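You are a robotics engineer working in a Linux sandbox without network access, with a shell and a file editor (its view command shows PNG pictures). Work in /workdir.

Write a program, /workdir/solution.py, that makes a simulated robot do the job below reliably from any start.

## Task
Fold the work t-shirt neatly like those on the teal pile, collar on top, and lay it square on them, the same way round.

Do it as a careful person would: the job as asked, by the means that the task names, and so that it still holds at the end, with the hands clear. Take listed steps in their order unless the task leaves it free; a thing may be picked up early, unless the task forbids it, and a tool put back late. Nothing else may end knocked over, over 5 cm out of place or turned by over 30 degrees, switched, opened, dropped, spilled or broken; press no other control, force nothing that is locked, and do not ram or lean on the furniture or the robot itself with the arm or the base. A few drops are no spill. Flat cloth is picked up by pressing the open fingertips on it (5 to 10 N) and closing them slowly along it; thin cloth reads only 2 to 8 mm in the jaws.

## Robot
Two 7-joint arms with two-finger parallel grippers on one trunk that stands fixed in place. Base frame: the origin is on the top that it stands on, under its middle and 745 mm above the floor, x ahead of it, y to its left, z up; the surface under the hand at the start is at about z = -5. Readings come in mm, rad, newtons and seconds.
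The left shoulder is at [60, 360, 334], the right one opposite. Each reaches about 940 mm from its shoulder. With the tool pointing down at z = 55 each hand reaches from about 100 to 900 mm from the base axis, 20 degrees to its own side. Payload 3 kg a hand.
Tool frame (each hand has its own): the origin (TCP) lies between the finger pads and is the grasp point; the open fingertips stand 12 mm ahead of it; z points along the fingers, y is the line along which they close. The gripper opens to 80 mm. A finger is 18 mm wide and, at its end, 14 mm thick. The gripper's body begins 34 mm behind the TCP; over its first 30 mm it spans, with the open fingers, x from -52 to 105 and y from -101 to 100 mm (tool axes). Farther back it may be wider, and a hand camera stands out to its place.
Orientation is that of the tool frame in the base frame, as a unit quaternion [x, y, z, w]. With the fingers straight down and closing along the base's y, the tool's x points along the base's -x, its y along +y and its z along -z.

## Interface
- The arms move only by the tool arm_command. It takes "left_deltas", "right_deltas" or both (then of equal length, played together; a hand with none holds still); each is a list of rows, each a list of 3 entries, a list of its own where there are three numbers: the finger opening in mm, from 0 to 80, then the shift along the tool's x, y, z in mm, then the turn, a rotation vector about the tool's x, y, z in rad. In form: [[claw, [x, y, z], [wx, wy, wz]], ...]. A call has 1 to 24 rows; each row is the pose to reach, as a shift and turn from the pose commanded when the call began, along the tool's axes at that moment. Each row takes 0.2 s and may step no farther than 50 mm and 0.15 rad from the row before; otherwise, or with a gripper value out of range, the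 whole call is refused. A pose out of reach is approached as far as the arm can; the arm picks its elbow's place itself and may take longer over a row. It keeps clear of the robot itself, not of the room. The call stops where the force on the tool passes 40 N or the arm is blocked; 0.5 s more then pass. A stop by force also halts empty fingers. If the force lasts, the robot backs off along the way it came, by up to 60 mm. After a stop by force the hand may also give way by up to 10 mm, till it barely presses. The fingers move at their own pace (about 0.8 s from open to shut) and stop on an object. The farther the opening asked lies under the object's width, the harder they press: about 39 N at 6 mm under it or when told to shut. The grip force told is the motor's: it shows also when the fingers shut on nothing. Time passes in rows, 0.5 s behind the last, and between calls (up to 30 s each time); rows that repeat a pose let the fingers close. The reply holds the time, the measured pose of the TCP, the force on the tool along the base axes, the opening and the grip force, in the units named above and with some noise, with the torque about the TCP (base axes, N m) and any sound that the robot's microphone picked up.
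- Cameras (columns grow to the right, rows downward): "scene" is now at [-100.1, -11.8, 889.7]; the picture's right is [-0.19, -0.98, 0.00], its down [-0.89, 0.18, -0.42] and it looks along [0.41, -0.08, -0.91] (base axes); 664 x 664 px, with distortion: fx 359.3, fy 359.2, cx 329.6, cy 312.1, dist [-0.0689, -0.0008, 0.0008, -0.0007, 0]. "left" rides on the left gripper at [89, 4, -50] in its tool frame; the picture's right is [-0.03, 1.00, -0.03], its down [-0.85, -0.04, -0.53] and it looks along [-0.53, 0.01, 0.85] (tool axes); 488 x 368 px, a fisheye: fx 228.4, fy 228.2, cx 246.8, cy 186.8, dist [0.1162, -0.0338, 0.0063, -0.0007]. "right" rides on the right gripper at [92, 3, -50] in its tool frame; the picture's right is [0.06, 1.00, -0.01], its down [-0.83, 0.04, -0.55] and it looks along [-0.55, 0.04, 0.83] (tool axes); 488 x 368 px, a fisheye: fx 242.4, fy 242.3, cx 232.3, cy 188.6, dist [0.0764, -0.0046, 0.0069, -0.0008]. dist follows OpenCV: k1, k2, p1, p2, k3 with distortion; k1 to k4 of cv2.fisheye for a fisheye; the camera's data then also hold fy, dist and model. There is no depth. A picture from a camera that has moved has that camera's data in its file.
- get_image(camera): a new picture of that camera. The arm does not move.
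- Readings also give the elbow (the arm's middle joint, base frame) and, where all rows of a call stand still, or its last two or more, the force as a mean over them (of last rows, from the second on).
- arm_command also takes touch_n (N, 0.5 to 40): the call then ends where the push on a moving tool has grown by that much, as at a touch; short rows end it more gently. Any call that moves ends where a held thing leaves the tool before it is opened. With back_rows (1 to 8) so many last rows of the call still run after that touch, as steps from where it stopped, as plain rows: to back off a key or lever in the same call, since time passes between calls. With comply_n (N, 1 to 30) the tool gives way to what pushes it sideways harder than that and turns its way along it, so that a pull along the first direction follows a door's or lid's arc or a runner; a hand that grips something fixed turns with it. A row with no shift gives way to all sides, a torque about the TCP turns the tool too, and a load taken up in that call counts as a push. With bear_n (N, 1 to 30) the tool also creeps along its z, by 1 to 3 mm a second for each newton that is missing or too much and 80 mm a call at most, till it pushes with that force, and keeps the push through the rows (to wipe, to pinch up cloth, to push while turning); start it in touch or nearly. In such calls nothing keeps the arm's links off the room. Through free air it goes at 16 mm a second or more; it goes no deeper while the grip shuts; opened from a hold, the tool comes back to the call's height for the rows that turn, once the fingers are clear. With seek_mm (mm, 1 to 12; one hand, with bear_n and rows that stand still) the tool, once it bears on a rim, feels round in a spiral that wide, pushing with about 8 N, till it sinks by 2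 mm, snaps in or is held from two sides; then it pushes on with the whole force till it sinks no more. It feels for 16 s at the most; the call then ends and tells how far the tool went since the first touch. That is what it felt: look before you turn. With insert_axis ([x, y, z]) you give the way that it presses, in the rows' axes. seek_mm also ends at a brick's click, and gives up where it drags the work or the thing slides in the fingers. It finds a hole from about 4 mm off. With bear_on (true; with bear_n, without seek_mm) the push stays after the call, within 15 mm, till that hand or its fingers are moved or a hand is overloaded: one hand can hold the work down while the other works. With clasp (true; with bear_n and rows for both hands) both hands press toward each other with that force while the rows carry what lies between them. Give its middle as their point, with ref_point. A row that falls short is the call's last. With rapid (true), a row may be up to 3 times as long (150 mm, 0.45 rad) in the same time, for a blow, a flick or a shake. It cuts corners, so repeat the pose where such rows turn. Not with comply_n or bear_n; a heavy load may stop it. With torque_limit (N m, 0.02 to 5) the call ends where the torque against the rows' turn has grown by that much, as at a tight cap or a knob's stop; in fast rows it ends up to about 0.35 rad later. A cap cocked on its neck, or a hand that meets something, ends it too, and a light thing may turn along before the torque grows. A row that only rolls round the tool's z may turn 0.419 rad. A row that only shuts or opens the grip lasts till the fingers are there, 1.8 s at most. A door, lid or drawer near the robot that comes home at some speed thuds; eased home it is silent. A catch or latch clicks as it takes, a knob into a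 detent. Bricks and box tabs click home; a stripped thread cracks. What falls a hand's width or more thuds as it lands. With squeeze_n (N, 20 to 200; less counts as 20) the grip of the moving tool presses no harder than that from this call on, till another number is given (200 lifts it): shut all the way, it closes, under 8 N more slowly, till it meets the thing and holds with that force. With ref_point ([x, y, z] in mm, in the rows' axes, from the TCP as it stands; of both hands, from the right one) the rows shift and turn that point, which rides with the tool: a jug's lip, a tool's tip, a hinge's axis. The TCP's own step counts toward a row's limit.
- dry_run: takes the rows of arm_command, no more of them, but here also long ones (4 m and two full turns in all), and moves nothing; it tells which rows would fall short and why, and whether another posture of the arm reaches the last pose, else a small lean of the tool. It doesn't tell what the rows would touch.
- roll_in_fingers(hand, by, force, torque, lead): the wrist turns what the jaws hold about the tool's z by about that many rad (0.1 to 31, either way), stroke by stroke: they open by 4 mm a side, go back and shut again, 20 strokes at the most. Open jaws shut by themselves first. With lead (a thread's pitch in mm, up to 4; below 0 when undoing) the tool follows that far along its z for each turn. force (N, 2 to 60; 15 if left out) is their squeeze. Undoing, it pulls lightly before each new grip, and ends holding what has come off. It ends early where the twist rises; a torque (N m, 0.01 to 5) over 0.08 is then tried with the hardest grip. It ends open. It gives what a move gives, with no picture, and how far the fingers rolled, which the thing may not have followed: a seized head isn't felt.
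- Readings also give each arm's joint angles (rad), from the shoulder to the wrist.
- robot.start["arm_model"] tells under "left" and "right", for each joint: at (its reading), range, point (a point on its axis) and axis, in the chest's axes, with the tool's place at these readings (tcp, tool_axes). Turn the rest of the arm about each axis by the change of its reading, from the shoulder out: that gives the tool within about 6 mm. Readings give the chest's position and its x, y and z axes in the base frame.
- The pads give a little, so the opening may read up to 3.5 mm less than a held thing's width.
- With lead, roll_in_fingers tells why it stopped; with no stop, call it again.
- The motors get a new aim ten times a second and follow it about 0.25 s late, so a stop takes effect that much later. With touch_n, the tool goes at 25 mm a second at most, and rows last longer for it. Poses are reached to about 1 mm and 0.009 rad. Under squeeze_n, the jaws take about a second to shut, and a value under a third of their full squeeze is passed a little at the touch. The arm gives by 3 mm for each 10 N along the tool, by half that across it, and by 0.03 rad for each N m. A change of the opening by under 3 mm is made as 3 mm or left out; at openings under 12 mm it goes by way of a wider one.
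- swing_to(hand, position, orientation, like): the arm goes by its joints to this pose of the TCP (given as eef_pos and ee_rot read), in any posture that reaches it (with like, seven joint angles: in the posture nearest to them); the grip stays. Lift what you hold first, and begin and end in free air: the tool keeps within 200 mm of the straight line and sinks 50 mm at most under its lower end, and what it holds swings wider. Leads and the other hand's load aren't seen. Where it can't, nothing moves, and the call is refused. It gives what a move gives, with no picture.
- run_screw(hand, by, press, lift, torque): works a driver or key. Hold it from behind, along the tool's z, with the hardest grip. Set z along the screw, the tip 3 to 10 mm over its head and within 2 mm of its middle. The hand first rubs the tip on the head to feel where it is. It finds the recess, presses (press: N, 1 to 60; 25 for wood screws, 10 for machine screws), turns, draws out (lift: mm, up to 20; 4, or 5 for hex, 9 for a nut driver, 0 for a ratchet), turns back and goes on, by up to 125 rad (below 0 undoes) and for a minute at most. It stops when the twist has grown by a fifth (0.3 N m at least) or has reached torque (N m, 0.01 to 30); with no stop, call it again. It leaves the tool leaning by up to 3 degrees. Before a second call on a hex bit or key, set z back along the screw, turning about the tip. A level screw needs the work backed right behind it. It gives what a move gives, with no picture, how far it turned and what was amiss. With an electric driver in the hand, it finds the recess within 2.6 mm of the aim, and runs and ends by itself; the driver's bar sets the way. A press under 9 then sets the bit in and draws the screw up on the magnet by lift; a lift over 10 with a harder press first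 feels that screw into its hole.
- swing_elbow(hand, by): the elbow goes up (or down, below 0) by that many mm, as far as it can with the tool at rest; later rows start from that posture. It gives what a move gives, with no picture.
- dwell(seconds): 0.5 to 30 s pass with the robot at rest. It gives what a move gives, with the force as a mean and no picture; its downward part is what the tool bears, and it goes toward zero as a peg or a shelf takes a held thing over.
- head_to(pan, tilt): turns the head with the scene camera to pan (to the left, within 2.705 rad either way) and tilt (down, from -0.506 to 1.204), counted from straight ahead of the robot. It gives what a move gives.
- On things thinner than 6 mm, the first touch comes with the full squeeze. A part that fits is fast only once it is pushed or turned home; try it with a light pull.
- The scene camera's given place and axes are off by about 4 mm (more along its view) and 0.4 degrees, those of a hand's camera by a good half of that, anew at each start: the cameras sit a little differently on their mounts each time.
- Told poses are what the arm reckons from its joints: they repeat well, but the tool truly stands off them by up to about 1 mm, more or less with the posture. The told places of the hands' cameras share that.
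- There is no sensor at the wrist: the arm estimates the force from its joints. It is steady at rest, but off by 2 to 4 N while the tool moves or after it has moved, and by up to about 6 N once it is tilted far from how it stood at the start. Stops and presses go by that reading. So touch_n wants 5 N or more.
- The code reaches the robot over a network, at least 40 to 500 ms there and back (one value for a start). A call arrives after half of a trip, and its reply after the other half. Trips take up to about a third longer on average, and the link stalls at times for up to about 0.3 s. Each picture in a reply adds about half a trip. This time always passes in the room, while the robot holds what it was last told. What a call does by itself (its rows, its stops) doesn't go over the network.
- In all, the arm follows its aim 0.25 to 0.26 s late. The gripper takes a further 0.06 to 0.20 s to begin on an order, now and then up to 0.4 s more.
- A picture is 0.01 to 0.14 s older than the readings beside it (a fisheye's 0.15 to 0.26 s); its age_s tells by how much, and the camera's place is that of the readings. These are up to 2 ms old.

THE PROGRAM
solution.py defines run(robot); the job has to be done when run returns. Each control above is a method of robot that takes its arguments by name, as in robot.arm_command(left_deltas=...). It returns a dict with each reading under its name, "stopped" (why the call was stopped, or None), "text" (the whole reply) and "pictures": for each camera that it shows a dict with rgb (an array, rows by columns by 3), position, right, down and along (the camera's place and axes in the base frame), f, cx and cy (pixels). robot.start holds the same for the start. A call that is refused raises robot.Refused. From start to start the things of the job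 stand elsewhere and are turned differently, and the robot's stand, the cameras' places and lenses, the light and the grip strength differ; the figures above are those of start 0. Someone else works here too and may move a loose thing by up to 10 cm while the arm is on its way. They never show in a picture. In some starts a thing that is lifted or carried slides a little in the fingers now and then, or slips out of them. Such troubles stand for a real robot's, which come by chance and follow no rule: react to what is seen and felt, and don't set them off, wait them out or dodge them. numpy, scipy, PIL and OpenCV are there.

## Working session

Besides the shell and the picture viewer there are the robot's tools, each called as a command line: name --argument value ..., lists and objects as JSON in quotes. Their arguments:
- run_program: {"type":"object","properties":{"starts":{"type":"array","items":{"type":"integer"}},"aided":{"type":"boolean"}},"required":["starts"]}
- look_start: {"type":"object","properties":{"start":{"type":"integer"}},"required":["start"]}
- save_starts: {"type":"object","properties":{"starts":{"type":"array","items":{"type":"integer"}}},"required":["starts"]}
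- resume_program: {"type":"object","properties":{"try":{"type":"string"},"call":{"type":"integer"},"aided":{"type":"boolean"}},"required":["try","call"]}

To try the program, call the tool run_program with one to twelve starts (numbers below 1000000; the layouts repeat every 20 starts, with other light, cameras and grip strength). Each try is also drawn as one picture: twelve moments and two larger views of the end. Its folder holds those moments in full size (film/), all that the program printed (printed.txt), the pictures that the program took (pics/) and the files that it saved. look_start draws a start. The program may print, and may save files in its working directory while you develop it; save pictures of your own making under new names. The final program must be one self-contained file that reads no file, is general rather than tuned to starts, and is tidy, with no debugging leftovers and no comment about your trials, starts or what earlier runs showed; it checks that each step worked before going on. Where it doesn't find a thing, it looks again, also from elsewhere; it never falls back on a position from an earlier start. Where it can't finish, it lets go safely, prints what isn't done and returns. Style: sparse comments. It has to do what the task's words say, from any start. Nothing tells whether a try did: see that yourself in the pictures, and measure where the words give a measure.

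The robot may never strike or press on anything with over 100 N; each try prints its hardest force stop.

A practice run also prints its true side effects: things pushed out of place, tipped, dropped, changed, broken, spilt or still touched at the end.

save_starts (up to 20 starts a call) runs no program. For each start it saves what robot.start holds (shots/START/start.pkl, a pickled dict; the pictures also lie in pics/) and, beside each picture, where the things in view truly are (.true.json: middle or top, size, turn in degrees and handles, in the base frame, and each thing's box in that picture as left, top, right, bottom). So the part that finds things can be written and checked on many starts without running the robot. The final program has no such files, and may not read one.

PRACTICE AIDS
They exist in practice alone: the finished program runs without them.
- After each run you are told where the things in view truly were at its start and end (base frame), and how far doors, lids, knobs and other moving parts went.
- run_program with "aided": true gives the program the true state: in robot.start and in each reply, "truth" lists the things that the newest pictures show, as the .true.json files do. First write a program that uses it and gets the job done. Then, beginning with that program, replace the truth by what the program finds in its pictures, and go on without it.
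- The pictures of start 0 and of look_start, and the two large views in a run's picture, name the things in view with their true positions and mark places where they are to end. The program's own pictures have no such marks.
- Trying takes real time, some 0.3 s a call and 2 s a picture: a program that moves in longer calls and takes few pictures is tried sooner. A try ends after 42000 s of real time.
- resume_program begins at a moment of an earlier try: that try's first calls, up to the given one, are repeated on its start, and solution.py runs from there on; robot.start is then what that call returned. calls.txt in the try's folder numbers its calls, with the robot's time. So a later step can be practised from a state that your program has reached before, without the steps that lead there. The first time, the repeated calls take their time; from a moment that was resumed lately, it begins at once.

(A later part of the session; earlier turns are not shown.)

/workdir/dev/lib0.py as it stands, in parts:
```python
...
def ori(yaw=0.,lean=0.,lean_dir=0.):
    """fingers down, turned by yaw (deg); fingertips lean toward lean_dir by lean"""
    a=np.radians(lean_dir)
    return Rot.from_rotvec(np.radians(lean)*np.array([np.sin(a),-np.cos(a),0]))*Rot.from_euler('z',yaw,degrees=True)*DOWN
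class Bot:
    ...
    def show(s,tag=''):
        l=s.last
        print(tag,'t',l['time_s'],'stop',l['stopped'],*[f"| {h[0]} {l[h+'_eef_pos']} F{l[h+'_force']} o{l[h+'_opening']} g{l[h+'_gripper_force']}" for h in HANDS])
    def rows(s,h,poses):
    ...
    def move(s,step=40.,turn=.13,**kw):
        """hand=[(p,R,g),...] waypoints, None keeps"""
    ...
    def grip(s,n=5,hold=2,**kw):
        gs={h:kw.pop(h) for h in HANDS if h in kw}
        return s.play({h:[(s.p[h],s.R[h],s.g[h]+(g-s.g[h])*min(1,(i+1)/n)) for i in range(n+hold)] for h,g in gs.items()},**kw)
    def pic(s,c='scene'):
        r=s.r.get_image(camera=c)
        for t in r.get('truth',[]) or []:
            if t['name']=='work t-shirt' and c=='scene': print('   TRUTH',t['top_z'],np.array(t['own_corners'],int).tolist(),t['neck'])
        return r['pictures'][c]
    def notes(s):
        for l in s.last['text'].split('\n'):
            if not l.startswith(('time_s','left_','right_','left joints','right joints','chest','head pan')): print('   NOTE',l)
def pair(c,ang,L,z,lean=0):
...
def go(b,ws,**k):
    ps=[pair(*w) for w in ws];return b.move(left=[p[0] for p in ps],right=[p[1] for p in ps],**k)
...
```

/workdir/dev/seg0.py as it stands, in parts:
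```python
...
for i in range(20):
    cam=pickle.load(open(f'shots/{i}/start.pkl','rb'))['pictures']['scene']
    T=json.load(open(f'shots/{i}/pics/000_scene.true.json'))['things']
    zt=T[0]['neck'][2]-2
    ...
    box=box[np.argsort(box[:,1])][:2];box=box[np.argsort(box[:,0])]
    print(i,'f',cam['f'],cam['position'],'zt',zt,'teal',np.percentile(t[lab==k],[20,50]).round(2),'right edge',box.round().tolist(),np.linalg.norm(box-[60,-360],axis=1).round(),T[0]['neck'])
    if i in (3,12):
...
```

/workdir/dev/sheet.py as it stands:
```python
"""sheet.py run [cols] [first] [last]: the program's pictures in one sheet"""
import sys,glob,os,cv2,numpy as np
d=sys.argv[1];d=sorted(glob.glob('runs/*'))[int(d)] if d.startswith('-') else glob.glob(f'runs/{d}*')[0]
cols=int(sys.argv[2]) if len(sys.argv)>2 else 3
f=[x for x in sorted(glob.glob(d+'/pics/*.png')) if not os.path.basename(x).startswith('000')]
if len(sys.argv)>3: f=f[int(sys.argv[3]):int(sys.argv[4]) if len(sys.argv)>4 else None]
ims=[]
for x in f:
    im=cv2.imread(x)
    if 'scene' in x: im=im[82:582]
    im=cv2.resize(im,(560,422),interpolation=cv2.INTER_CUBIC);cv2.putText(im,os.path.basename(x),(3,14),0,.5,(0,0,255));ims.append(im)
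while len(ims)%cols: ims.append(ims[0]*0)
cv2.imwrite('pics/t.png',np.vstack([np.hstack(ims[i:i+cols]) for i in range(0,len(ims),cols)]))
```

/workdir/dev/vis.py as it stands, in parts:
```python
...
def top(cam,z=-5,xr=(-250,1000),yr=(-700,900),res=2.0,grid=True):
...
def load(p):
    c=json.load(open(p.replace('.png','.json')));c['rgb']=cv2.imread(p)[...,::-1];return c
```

View /workdir/pics/t.png

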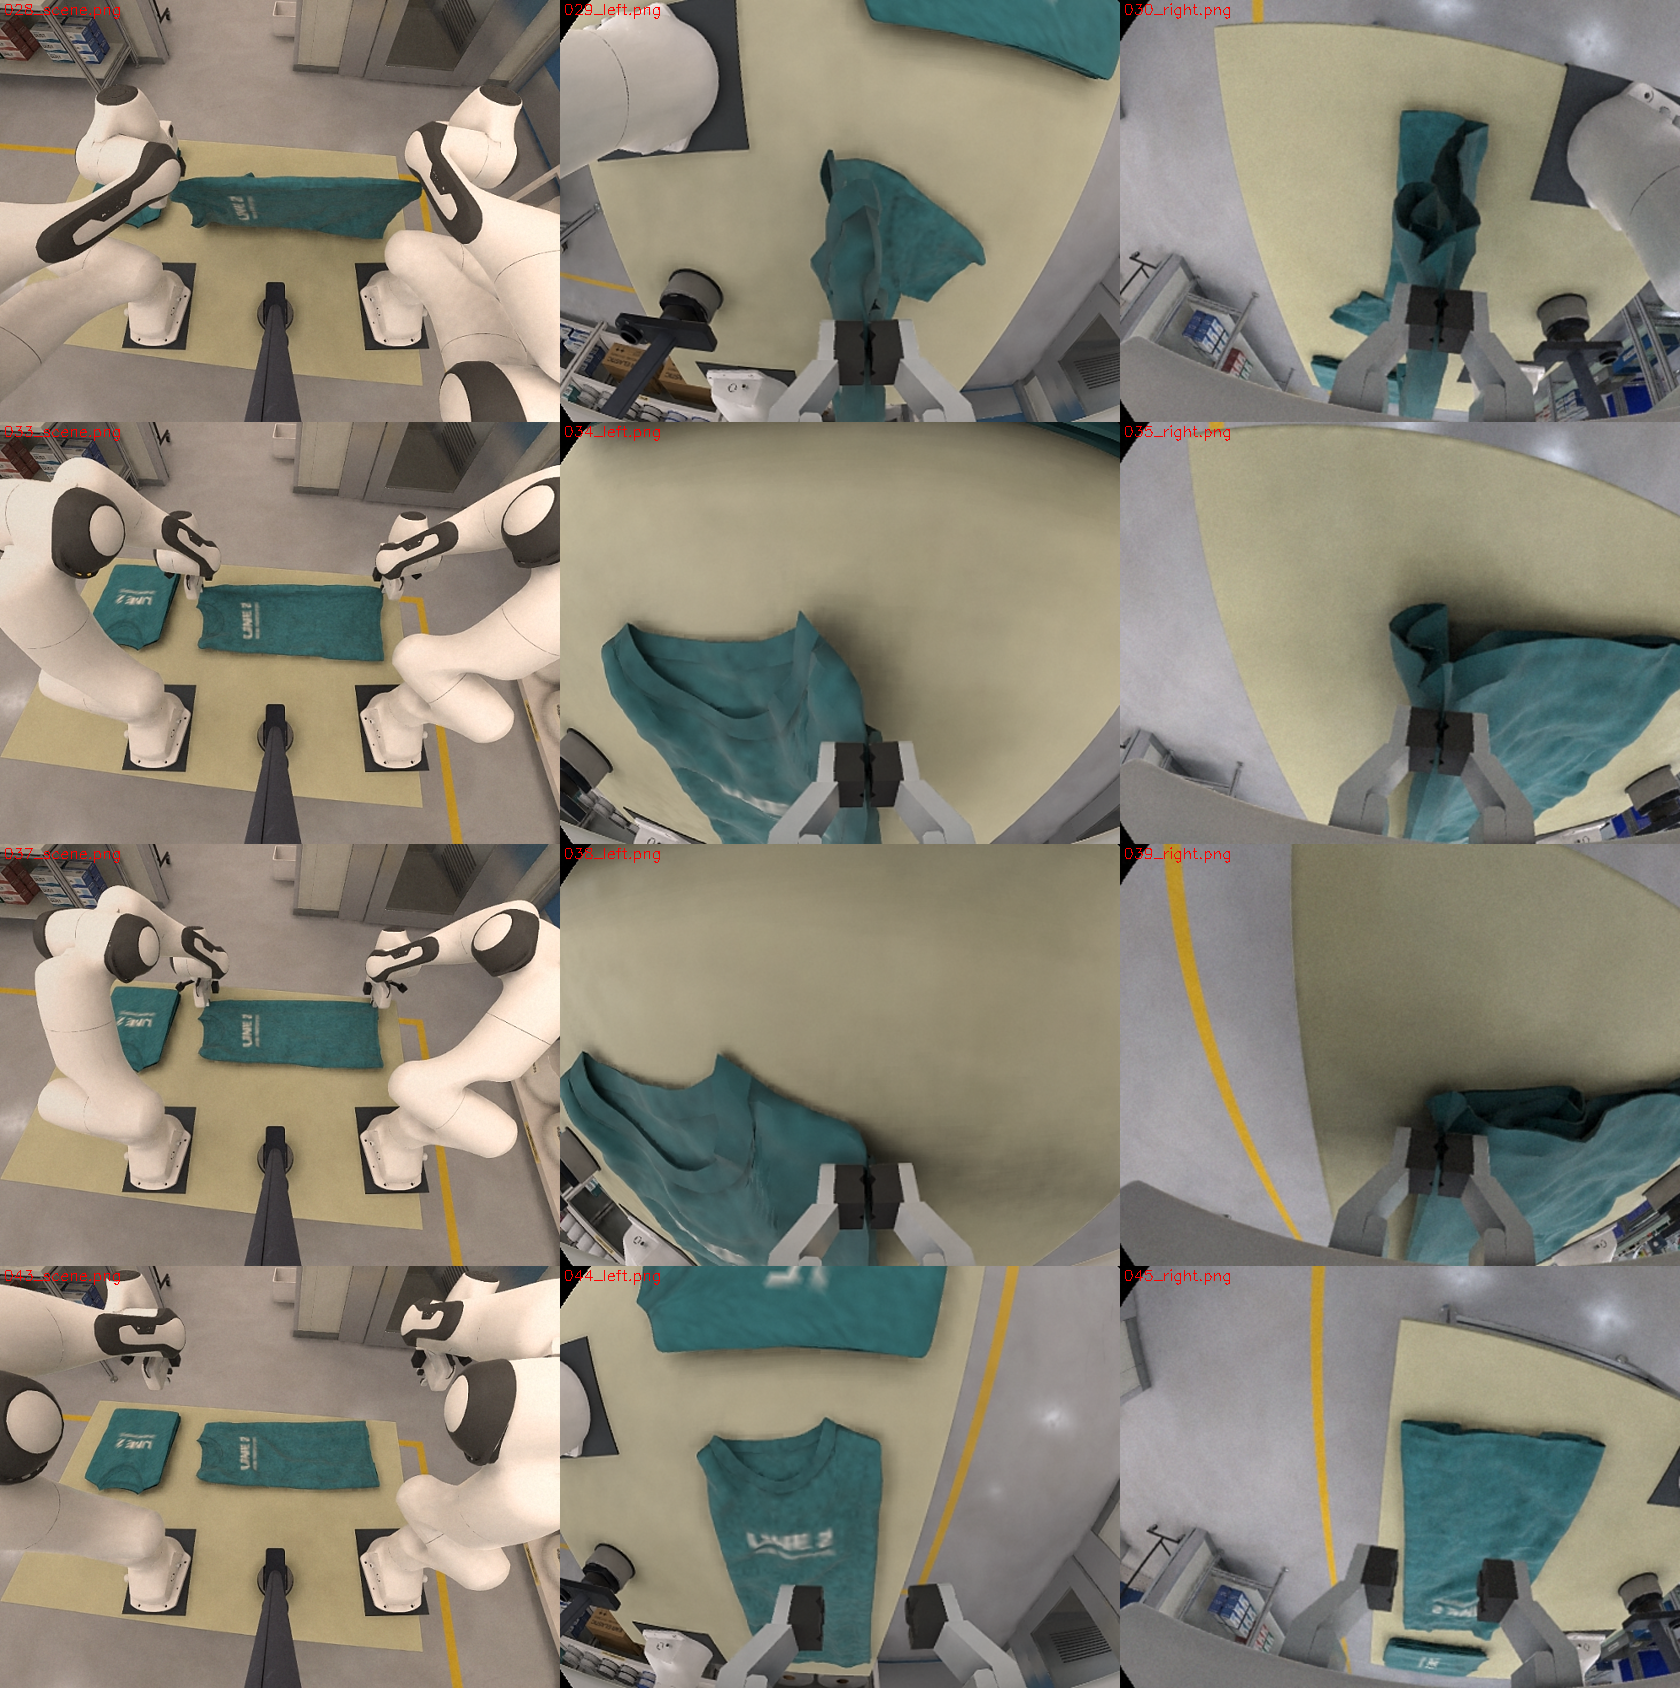

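```bash
cd /workdir && cat > dev/tv.py <<'EOF'
"""tv.py z x0 x1 y0 y1 res cols files..."""
import sys;sys.path.insert(0,'dev')
from vis import *
z,x0,x1,y0,y1,res=map(float,sys.argv[1:7]);cols=int(sys.argv[7])
ims=[]
for f in sys.argv[8:]:
    im=top(load(f),z,(x0,x1),(y0,y1),res);cv2.putText(im,f.replace('runs/','').replace('pics/',''),(30,im.shape[0]-6),0,.45,(0,0,0));ims.append(im)
while len(ims)%cols: ims.append(ims[0]*0)
cv2.imwrite('pics/t.png',np.vstack([np.hstack(ims[i:i+cols]) for i in range(0,len(ims),cols)]))
EOF
python3 dev/tv.py 5 200 700 -500 750 1.25 1 runs/006_start11/pics/043_scene.png
```

```text
(no output)
```

View /workdir/pics/t.png

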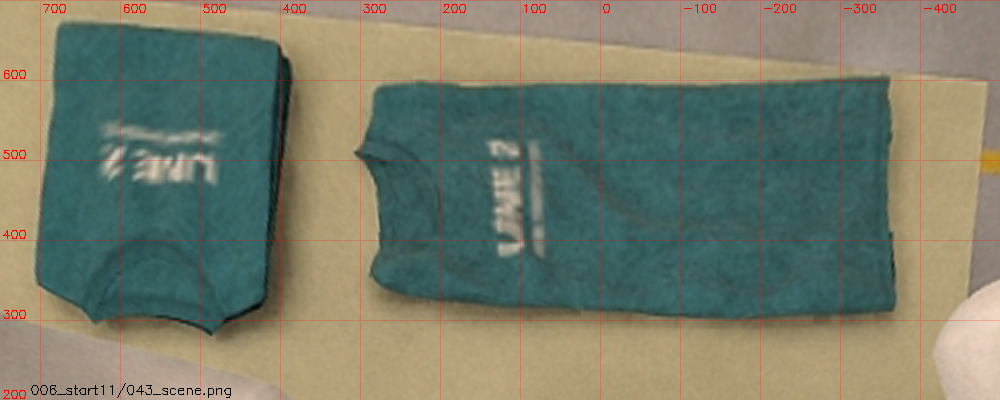

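```bash
cd /workdir && sed -n '2,/^def load/p' dev/vis.py | sed '$d' >> dev/lib0.py && cat >> dev/lib0.py <<'EOF'
from scipy import ndimage as ndi
SH={'left':np.array([60,360,334.]),'right':np.array([60,-360,334.])}
def span(h,p,R):
    z=R.apply([0,0,1]);v=np.array(p)-207*z-SH[h];al=v@z
    return np.hypot(al,np.linalg.norm(v-al*z)-88)
def fit(h,p,yaw,lim=708):
    d=np.degrees(np.arctan2(*(np.array(p)-SH[h])[1::-1]))
    for l in np.arange(0,62,1.):
        if span(h,p,ori(yaw,l,d))<lim-(60-l)*.6: return ori(yaw,l,d)
    return None
def blob(cam,z,at):
    im=top(cam,z=z,grid=False).astype(np.float32)
    b,g,r=cv2.split(cv2.GaussianBlur(im,(0,0),1))
    m=ndi.binary_fill_holes((np.minimum(g,b*1.2)-r)/(g+r+10)>.14)
    lab,n=ndi.label(m);k=lab[int((1000-at[0])/2),int((900-at[1])/2)]
    rr,cc=np.nonzero(lab==k);return np.c_[1000-2*rr,900-2*cc].astype(float)
EOF
cat > dev/e4.py <<'EOF'
def run(robot):
    b=Bot(robot);t0=time.time();zt=-3;xf=285;y=-60
    go(b,[((xf+230,y),-90,660,zt+510),((xf+50,y),-90,660,zt+380),((xf,y),-90,660,zt+335),((xf,y),-90,660,zt+300),((xf+60,y),-90,655,zt+250),((xf+200,y),-90,650,zt+95,10),((xf+270,y),-90,640,zt+24,20)],step=25)
    b.grip(n=1,hold=0,left=25,right=25)
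    go(b,[((xf+270,y),-90,660,zt+80,10),((xf+250,y),-90,760,zt+200,0)],step=45);c=b.pic()
    P=blob(c,zt+6,(430,-60));yt=P[:,1].max()-360;row=P[abs(P[:,1]-yt)<20,0];xn,xr=np.percentile(row,[.5,99.5]);print(yt,xn,xr)
    L=np.array([xr-20,yt,zt]);R=np.array([xn+20,yt,zt]);w=L[0]-R[0]
    b.move(left=[(L+80*Z,ori(-179.9),40),(L+32*Z,)],right=[((430,-200,150),ori(45),40),(R+32*Z,ori(0))],step=48,turn=.148);b.show()
    b.move(left=(L+5*Z,),right=(R+5*Z,),step=3,touch_n=6);b.show('touch')
    b.move(left=(L+12.5*Z,),right=(R+12.5*Z,),step=3);b.show('press')
    b.grip(n=2,hold=0,left=20,right=20);b.show('half')
    b.grip(n=2,hold=1,left=0,right=0);b.show('shut')
    b.pic('left');b.pic('right')
    b.move(left=(L+440*Z,),right=(R+440*Z,),step=30);b.show('up');b.pic('left');b.pic('right')
    a=-5;u=np.array([np.cos(np.radians(a)),np.sin(np.radians(a)),0]);v=np.cross(Z,u);C=np.array([459,531,36.])
    def at(s,h):
        l=C+s*u+h*Z+w/2*v;r=l-w*v
        return (l,ori(-90+a)),(r,fit('right',r,90+a))
    m=np.array([430,100,440.]);q=np.array([.7071,.7071,0])*w/2
    ws=[((m+q,ori(-135)),(m-q,ori(45))),(((430,300+w/2,440),ori(-90)),((430,300-w/2,440),ori(90))),at(-100,400),at(-186,385)]
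    b.move(left=[x[0] for x in ws],right=[x[1] for x in ws],step=35);b.show('over');b.pic();b.pic('left');b.pic('right')
    ws=[at(-186,355)]+[at(s,180-s) for s in range(-160,161,20)]
    ws=[x for x in ws if x[1][1] is not None];print(len(ws))
    b.move(left=[x[0] for x in ws],right=[x[1] for x in ws],step=35);b.show('laid');b.pic();b.pic('left');b.pic('right')
    b.grip(n=1,hold=0,right=30)
    b.move(left=at(165,28)[0],step=20);b.pic('right')
    b.grip(n=1,hold=0,left=25)
    b.move(left=[at(165,100)[0],at(100,300)[0]],right=[(b.p['right']+[-20,-30,60],),((450,100,300),ori(90))],step=45);b.pic();b.pic('left');print(time.time()-t0)
EOF
sed -i "s/'stop',l\['stopped'\]/'stop',(l['stopped'] or '')[:75]/; s/'chest','head pan'/'chest','head pan','stop'/" dev/lib0.py
cat dev/lib0.py dev/e4.py > solution.py
```

```text
(no output)
```

resume_program --try "005_start11" --call 20 --aided true

```text
start 11: the program ran to its end; ended at 94 s after 31 calls; force stops 0; side effects: none; picture: runs/007_start11/film.png
truly, at the start (base frame, mm): work t-shirt middle [353.0, 11.0, 7.0], its own corners (two of the hem, then the upper outer ends) [[615.0, -180.0, -1.0], [625.0, 283.0, 10.0], [223.0, 321.0, 11.0], [235.0, -348.0, 4.0]], the middle of its top edge [122.0, -20.0, -1.0], 72% lying open; folded work t-shirt middle [459.0, 531.0, 26.0], turned 85.0 degrees; folded work t-shirt middle [454.0, 540.0, 6.0], turned 83.0 degrees
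truly, at the end (base frame, mm): work t-shirt middle [458.0, 535.0, 47.0], its own corners (two of the hem, then the upper outer ends) [[309.0, 397.0, 32.0], [403.0, 695.0, 1.0], [357.0, 635.0, 42.0], [380.0, 515.0, 53.0]], the middle of its top edge [278.0, 566.0, 37.0], 35% lying open; folded work t-shirt middle [460.0, 531.0, 26.0], turned 85.0 degrees; folded work t-shirt middle [454.0, 540.0, 6.0], turned 83.0 degrees
   TRUTH 25.0 [[351, -370, -1], [508, -368, -1], [416, 136, 2], [487, 126, -2]] [419.0, 274.0, -1.0]
-64.0 284.0 574.0
 t 51.2 stop  | l [558.0, -59.0, 27.9] F[-0.6, 0.1, 0.5] o38.4 g0.1 | r [303.2, -68.4, 27.5] F[1.2, -0.6, 1.3] o40.2 g0.0
touch t 53.6 stop stopped in row 7 (left hand): the force on the tool changed by as much as w | l [558.1, -59.1, 14.8] F[0.4, -0.4, 4.1] o38.4 g0.1 | r [304.0, -67.7, 14.4] F[-0.4, 1.2, 1.6] o40.2 g0.1
press t 55.1 stop  | l [555.7, -63.4, 13.8] F[0.2, 2.7, 8.3] o38.4 g0.1 | r [304.3, -65.0, 13.3] F[1.1, -3.7, 12.9] o40.2 g0.0
half t 57.6 stop  | l [555.1, -64.4, 14.0] F[1.8, 0.2, 9.9] o19.8 g3.6 | r [304.8, -63.8, 13.5] F[-0.1, -1.1, 12.1] o19.2 g2.6
shut t 60.0 stop  | l [555.0, -64.1, 13.9] F[0.1, 0.4, 11.7] o3.6 g36.9 | r [304.6, -63.5, 13.5] F[0.7, 0.4, 11.4] o6.0 g23.1
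up t 65.2 stop  | l [552.8, -61.9, 436.6] F[-0.2, -0.1, -1.2] o3.6 g37.2 | r [304.7, -66.3, 436.8] F[0.8, -0.3, -0.8] o6.0 g22.3
over t 75.3 stop  | l [285.9, 672.8, 418.0] F[0.3, -0.6, -1.1] o3.4 g36.8 | r [262.4, 421.4, 422.0] F[0.6, -0.2, -0.3] o5.2 g37.5
   TRUTH 433.0 [[238, 411, 118], [324, 701, 99], [266, 626, 132], [280, 515, 158]] [228.0, 538.0, 76.0]
15
laid t 82.2 stop  | l [570.4, 647.7, 113.7] F[-0.6, 0.6, 1.4] o3.4 g36.9 | r [547.0, 397.7, 116.5] F[-2.6, 3.5, -1.0] o5.0 g37.0
   TRUTH 135.0 [[309, 398, 31], [397, 692, 4], [346, 627, 42], [377, 512, 53]] [258.0, 534.0, 6.0]
   TRUTH 84.0 [[309, 397, 32], [403, 695, 1], [357, 635, 42], [380, 515, 53]] [278.0, 566.0, 37.0]
576.2797818183899
```

```bash
cd /workdir; head -c 1500 $(ls -d runs/* | tail -1)/printed.txt; sed -i 's/(560,422)/(488,368)/' dev/sheet.py; python3 dev/sheet.py -1 4
```

```text
   TRUTH 25.0 [[351, -370, -1], [508, -368, -1], [416, 136, 2], [487, 126, -2]] [419.0, 274.0, -1.0]
-64.0 284.0 574.0
 t 51.2 stop  | l [558.0, -59.0, 27.9] F[-0.6, 0.1, 0.5] o38.4 g0.1 | r [303.2, -68.4, 27.5] F[1.2, -0.6, 1.3] o40.2 g0.0
touch t 53.6 stop stopped in row 7 (left hand): the force on the tool changed by as much as w | l [558.1, -59.1, 14.8] F[0.4, -0.4, 4.1] o38.4 g0.1 | r [304.0, -67.7, 14.4] F[-0.4, 1.2, 1.6] o40.2 g0.1
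press t 55.1 stop  | l [555.7, -63.4, 13.8] F[0.2, 2.7, 8.3] o38.4 g0.1 | r [304.3, -65.0, 13.3] F[1.1, -3.7, 12.9] o40.2 g0.0
half t 57.6 stop  | l [555.1, -64.4, 14.0] F[1.8, 0.2, 9.9] o19.8 g3.6 | r [304.8, -63.8, 13.5] F[-0.1, -1.1, 12.1] o19.2 g2.6
shut t 60.0 stop  | l [555.0, -64.1, 13.9] F[0.1, 0.4, 11.7] o3.6 g36.9 | r [304.6, -63.5, 13.5] F[0.7, 0.4, 11.4] o6.0 g23.1
up t 65.2 stop  | l [552.8, -61.9, 436.6] F[-0.2, -0.1, -1.2] o3.6 g37.2 | r [304.7, -66.3, 436.8] F[0.8, -0.3, -0.8] o6.0 g22.3
over t 75.3 stop  | l [285.9, 672.8, 418.0] F[0.3, -0.6, -1.1] o3.4 g36.8 | r [262.4, 421.4, 422.0] F[0.6, -0.2, -0.3] o5.2 g37.5
   TRUTH 433.0 [[238, 411, 118], [324, 701, 99], [266, 626, 132], [280, 515, 158]] [228.0, 538.0, 76.0]
15
laid t 82.2 stop  | l [570.4, 647.7, 113.7] F[-0.6, 0.6, 1.4] o3.4 g36.9 | r [547.0, 397.7, 116.5] F[-2.6, 3.5, -1.0] o5.0 g37.0
   TRUTH 135.0 [[309, 398, 31], [397, 692, 4], [346, 627, 42], [377, 512, 53]] [258.0, 534.0, 6.0]
   TRUTH 84.0 [[309, 397, 32], [403, 695, 1], [357, 635, 42], [380, 515, 53]] [278.
```

View /workdir/pics/t.png

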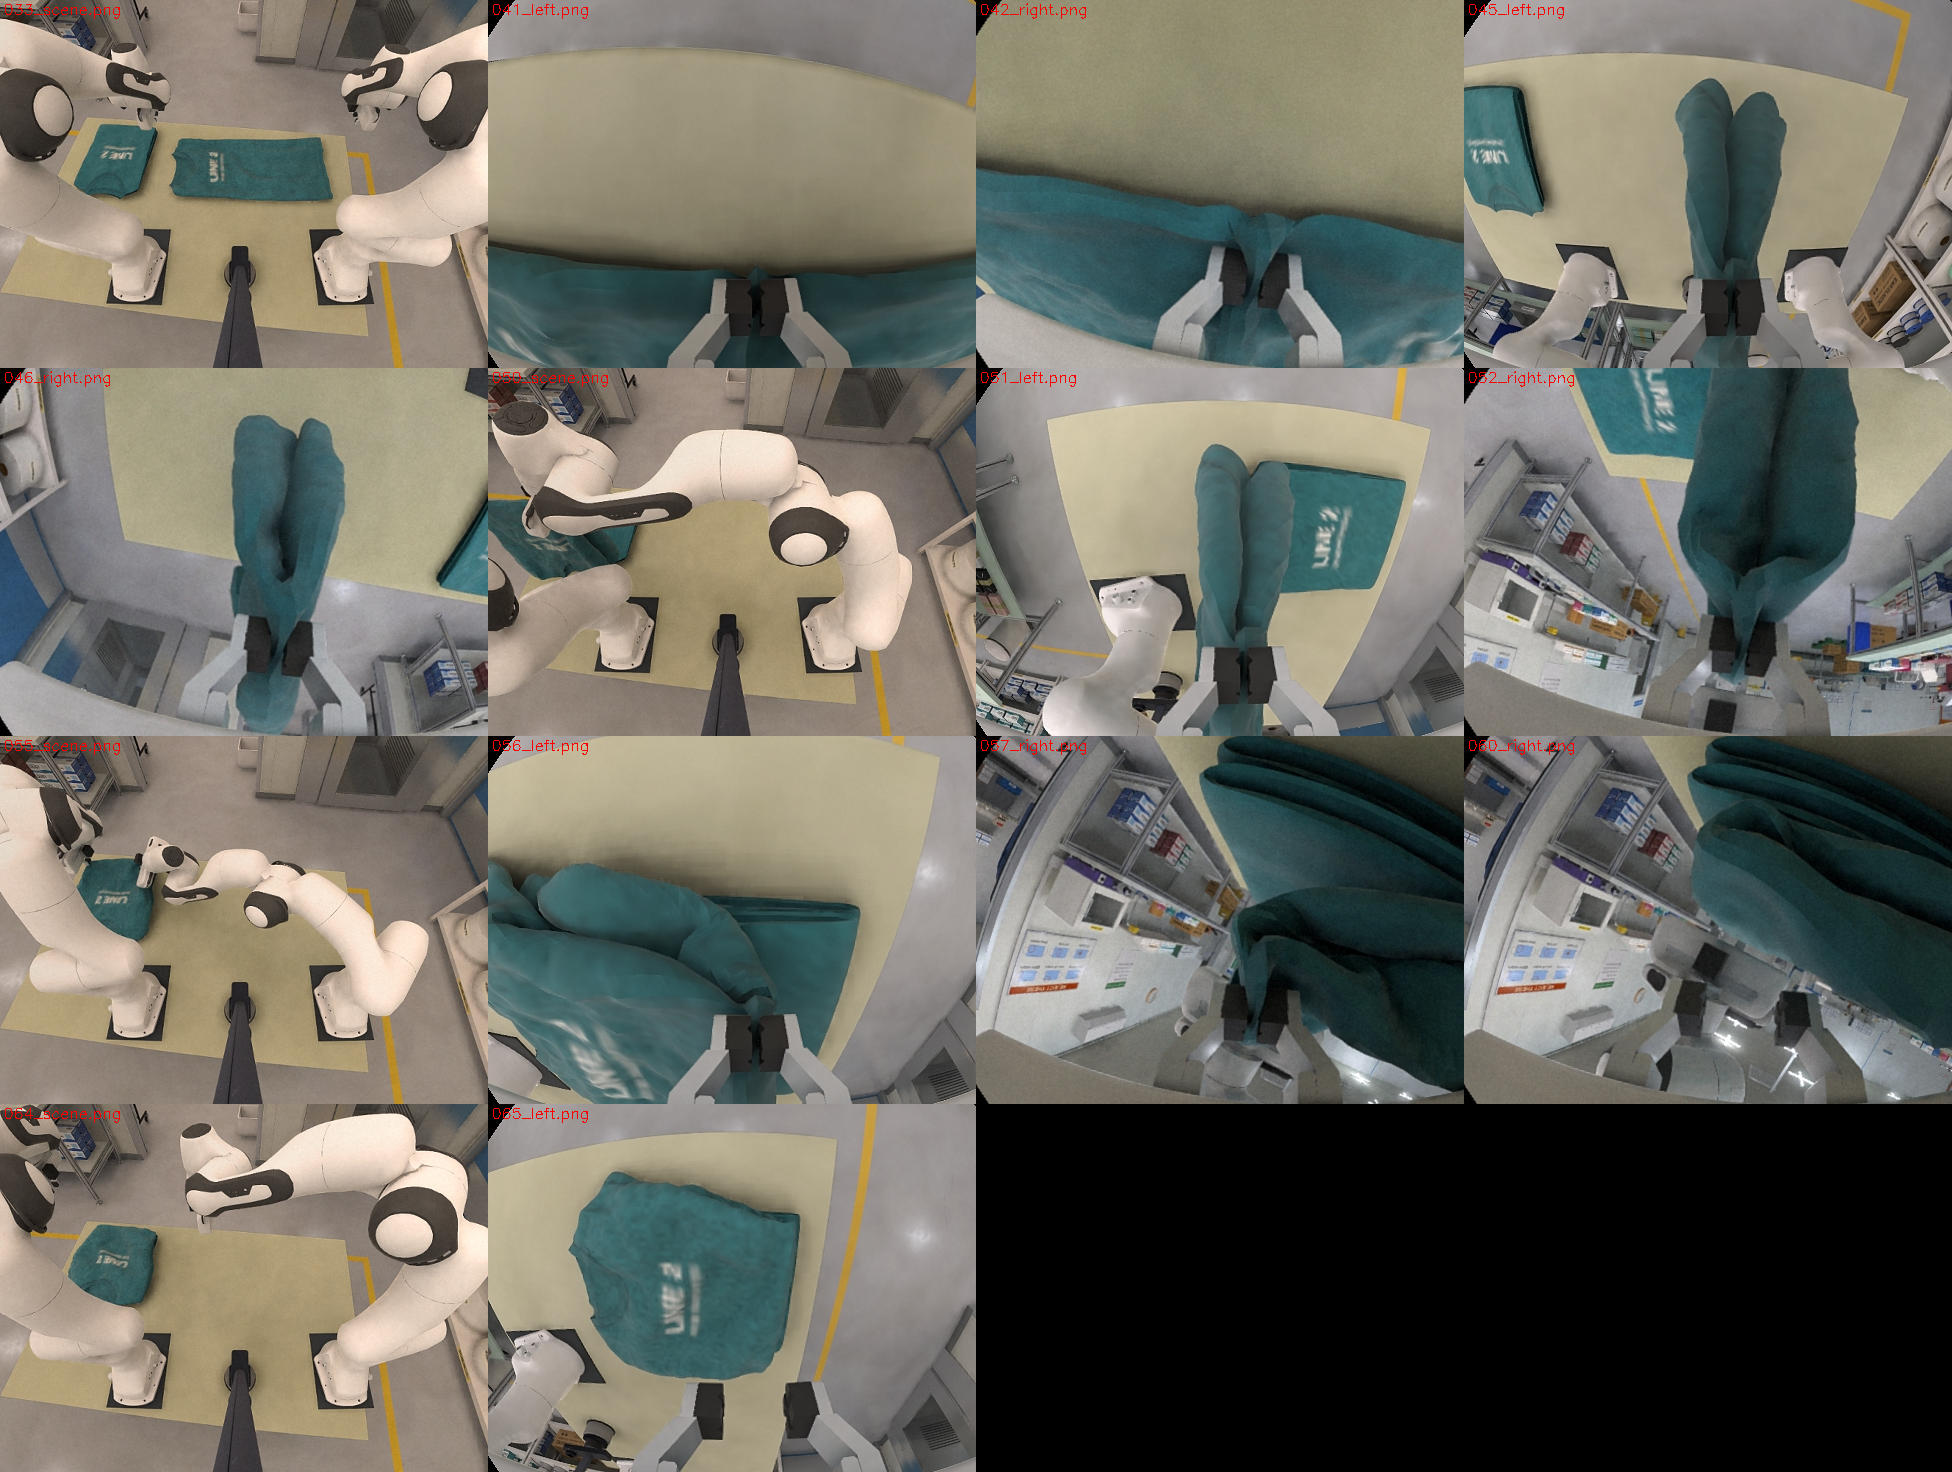

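```bash
cd /workdir && mkdir -p src && cat > src/a_see.py <<'EOF'
"""Fold the work t-shirt like those on the pile and lay it on them.

Lengths are in mm and angles in degrees, in the base frame.
"""
from collections import namedtuple

import cv2
import numpy as np
from scipy import ndimage
from scipy.spatial.transform import Rotation

HANDS = ("left", "right")


class Failed(Exception):
    """A step that did not work out."""


def unit(angle):
    return np.array([np.cos(np.radians(angle)), np.sin(np.radians(angle))])


def heading(v):
    return float(np.degrees(np.arctan2(v[1], v[0])))


def norm(v):
    return float(np.linalg.norm(v))


class Frame:
    """Axes on the table: s runs from a shirt's collar to its hem, t to the left of that."""

    def __init__(self, origin, angle):
        self.origin, self.angle = np.array(origin, float), angle
        self.axes = np.array([unit(angle), unit(angle + 90)])

    def at(self, s, t):
        return self.origin + s * self.axes[0] + t * self.axes[1]

    def of(self, points):
        return (np.asarray(points) - self.origin) @ self.axes.T


def fit_line(x, y, tolerance=4.0):
    """Slope and offset of the line that most of the points lie on."""
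    if len(x) < 8:
        raise Failed("too little of an edge is in view")
    i, j = np.random.default_rng(0).integers(len(x), size=(2, 300))
    apart = np.abs(x[i] - x[j]) > 0.2 * np.ptp(x)
    i, j = i[apart], j[apart]
    slope = (y[i] - y[j]) / (x[i] - x[j])
    miss = np.abs(y - y[i, None] - slope[:, None] * (x - x[i, None]))
    near = miss[np.minimum(miss, tolerance).sum(1).argmin()] < tolerance
    return np.polyfit(x[near], y[near], 1)


# ---------------------------------------------------------------- seeing

def project(camera, points):
    d = points - np.array(camera["position"])
    x, y, z = (d @ np.array(camera[axis]) for axis in ("right", "down", "along"))
    k = camera.get("dist", np.zeros(5))
    r = np.hypot(x, y) + 1e-9
    off_axis = np.arctan2(r, z)
    if camera.get("model") == "fisheye":
        scale = off_axis * np.polyval([*k[3::-1], 1], off_axis ** 2) / r
        u, v = x * scale, y * scale
    else:
        a, b = x / np.maximum(z, 1), y / np.maximum(z, 1)
        r2 = a * a + b * b
        scale = np.polyval([k[4], k[1], k[0], 1], r2)
        u = a * scale + 2 * k[2] * a * b + k[3] * (r2 + 2 * a * a)
        v = b * scale + 2 * k[3] * a * b + k[2] * (r2 + 2 * b * b)
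    u = camera["cx"] + camera["f"] * u
    v = camera["cy"] + camera.get("fy", camera["f"]) * v
    rows, columns = camera["rgb"].shape[:2]
    inside = (off_axis < 1.0) & (u > 1) & (u < columns - 2) & (v > 1) & (v < rows - 2)
    return u.astype(np.float32), v.astype(np.float32), inside


class View:
    """A picture laid out on a level plane, with the teal cloth marked."""

    CELL = 2.0
    GRID = np.stack(np.meshgrid(np.arange(1000, -100, -CELL), np.arange(950, -750, -CELL),
                                indexing="ij"), -1)

    def __init__(self, camera, height, tool=None):
        points = np.dstack([self.GRID, np.full(self.GRID.shape[:2], height)])
        u, v, self.seen = project(camera, points)
        if tool is not None:
            self.seen &= ~self.behind_gripper(camera, points, *tool)
        self.rgb = cv2.remap(np.float32(camera["rgb"]), u, v, cv2.INTER_LINEAR)
        red, green, blue = cv2.split(cv2.GaussianBlur(self.rgb, (0, 0), 0.7))
        teal = (np.minimum(green, 1.2 * blue) - red) / (green + red + 10)
        sample = teal[self.seen]
        level = 0.18
        for _ in range(3):
            if 0 < (sample > level).sum() < sample.size:
                level = 0.55 * np.median(sample[sample <= level]) + 0.45 * np.median(sample[sample > level])
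        level = max(level, 0.09)
        self.cloth = ndimage.binary_fill_holes(ndimage.binary_opening(self.seen & (teal > level)))
        self.clear = ndimage.binary_erosion(self.seen, iterations=3)

    def patches(self):
        """The pieces of cloth in view, the largest first."""
        labels, _ = ndimage.label(self.cloth)
        areas = np.bincount(labels.ravel())[1:] * self.CELL ** 2
        return [Patch(self, labels == i + 1) for i in np.argsort(-areas) if areas[i] > 8000]

    def patch_at(self, point):
        for patch in self.patches():
            if np.linalg.norm(patch.points - point, axis=1).min() < 60:
                return patch
        raise Failed("no cloth is in view where it should be")


class Patch:
    """A piece of cloth: its inner points, its outline and the part of that in plain view."""

    def __init__(self, view, mask):
        self.mask = mask
        self.points = view.GRID[mask]
        self.middle = self.points.mean(0)
        self.area = len(self.points) * view.CELL ** 2
        contours, _ = cv2.findContours(np.uint8(mask), cv2.RETR_EXTERNAL, cv2.CHAIN_APPROX_NONE)
        columns, rows = max(contours, key=len)[:, 0].T
        self.outline = view.GRID[rows, columns]
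        self.edge = self.outline[view.clear[rows, columns]]


def farthest(points, direction):
    if not len(points):
        raise Failed("a corner of the shirt is not in view")
    reach = points @ direction
    return points[reach > reach.max() - 1.0].mean(0)


def within(points, centre, radius):
    return points[np.linalg.norm(points - centre, axis=1) < radius]


Spread = namedtuple("Spread", "frame neck_right neck_left hem_right hem_left")


def find_spread_shirt(patch):
    """The neck points and hem corners of a shirt that lies open."""
    def lopsidedness(angle):
        local = Frame(patch.middle, angle).of(patch.points[::5])
        cells = np.histogram2d(*local.T, bins=40, range=[[-500, 500]] * 2)[0]
        return np.abs(cells - cells[:, ::-1]).sum()

    angle = min(range(-90, 90, 2), key=lopsidedness)
    s, t = Frame(patch.middle, angle).of(patch.outline).T
    if s[t.argmax()] + s[t.argmin()] > 0:
        angle, s, t = angle + 180, -s, -t
    neck, hem = [], []
    for side in (-1, 1):
        beside_middle = (side * t > 0.08 * t.max()) & (side * t < 0.4 * t.max())
        neck.append(farthest(patch.outline[beside_middle], unit(angle + 180)))
        hem.append(farthest(patch.outline[s > 0.3 * s.max()], unit(angle + side * 45)))
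    collar = np.mean(neck, 0)
    if not (100 < norm(neck[1] - neck[0]) < 210 and 380 < norm(hem[1] - hem[0]) < 560):
        raise Failed("the shirt's collar and hem cannot be made out")
    return Spread(Frame(collar, heading(np.mean(hem, 0) - collar)), *neck, *hem)


def find_table(view, patch):
    """The table's far right corner, as a frame whose s points out over the far edge."""
    distance = ndimage.distance_transform_edt(~patch.mask) * view.CELL
    colour = np.log(cv2.GaussianBlur(view.rgb, (0, 0), 1.5) + 10)
    difference = colour - np.median(colour[(distance > 15) & (distance < 40)], 0)
    shade = difference.mean(-1)
    tint = np.linalg.norm(difference - shade[..., None], axis=-1)
    labels, _ = ndimage.label(ndimage.binary_opening((np.hypot(tint, 0.2 * shade) < 0.075) | (distance < 8),
                                                     iterations=3))
    top = Patch(view, labels == np.bincount(labels[patch.mask]).argmax())
    x, y = top.outline.T
    far = (x > patch.middle[0] + 100) & (np.abs(y - patch.middle[1]) < 400)
    angle = -np.degrees(np.arctan(fit_line(y[far], x[far])[0]))
    frame = Frame((0, 0), angle)
    s, t = frame.of(top.outline).T

    def commonest(values):
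        if not len(values):
            raise Failed("the table's edges cannot be made out")
        return values[(np.abs(values - values[:, None]) < 4).sum(1).argmax()]

    edge = commonest(s[far])
    side = commonest(t[(s > edge - 450) & (t < frame.of(patch.middle)[1] - 250)])
    return Frame(frame.at(edge, side), angle)
EOF
cat > dev/t1.py <<'EOF'
import sys,pickle,json,time;sys.path.insert(0,'src')
from a_see import *
ims=[]
for i in range(20):
    cam=pickle.load(open(f'shots/{i}/start.pkl','rb'))['pictures']['scene']
    T=json.load(open(f'shots/{i}/pics/000_scene.true.json'))['things'][0]
    t0=time.time();v=View(cam,0);p=v.patch_at((400,0));sp=find_spread_shirt(p);tb=find_table(v,p)
    A=sp.frame.at(45,-140)
    print(i,'neck',(sp.frame.at(22,0)-T['neck'][:2]).round(),'hem',(sp.hem_right-T['own_corners'][0][:2]).round(),(sp.hem_left-T['own_corners'][1][:2]).round(),'nw',round(norm(sp.neck_left-sp.neck_right)),'hw',round(norm(sp.hem_left-sp.hem_right)),'ang',round(sp.frame.angle),'A',A.round(),round(norm(A-[60,-360])),'table',tb.origin.round(),round(tb.angle,1),round(time.time()-t0,1))
    im=np.ascontiguousarray(v.rgb[...,::-1].astype(np.uint8))
    px=lambda q:(int((950-q[1])/2),int((1000-q[0])/2))
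    for q in sp[1:]: cv2.circle(im,px(q),6,(0,0,255),2)
    cv2.line(im,px(tb.origin),px(tb.at(0,1250)),(0,0,255),2);cv2.line(im,px(tb.origin),px(tb.at(-800,0)),(0,0,255),2)
    ims.append(cv2.resize(im[60:500],None,fx=.42,fy=.42,interpolation=cv2.INTER_AREA))
cv2.imwrite('pics/t.png',np.vstack([np.hstack(ims[i:i+4]) for i in range(0,20,4)]))
EOF
python3 dev/t1.py
```

```text
Traceback (most recent call last):
  File "/workdir/dev/t1.py", line 7, in <module>
    t0=time.time();v=View(cam,0);p=v.patch_at((400,0));sp=find_spread_shirt(p);tb=find_table(v,p)
                                                          ~~~~~~~~~~~~~~~~~^^^
  File "/workdir/src/a_see.py", line 165, in find_spread_shirt
    raise Failed("the shirt's collar and hem cannot be made out")
a_see.Failed: the shirt's collar and hem cannot be made out
```

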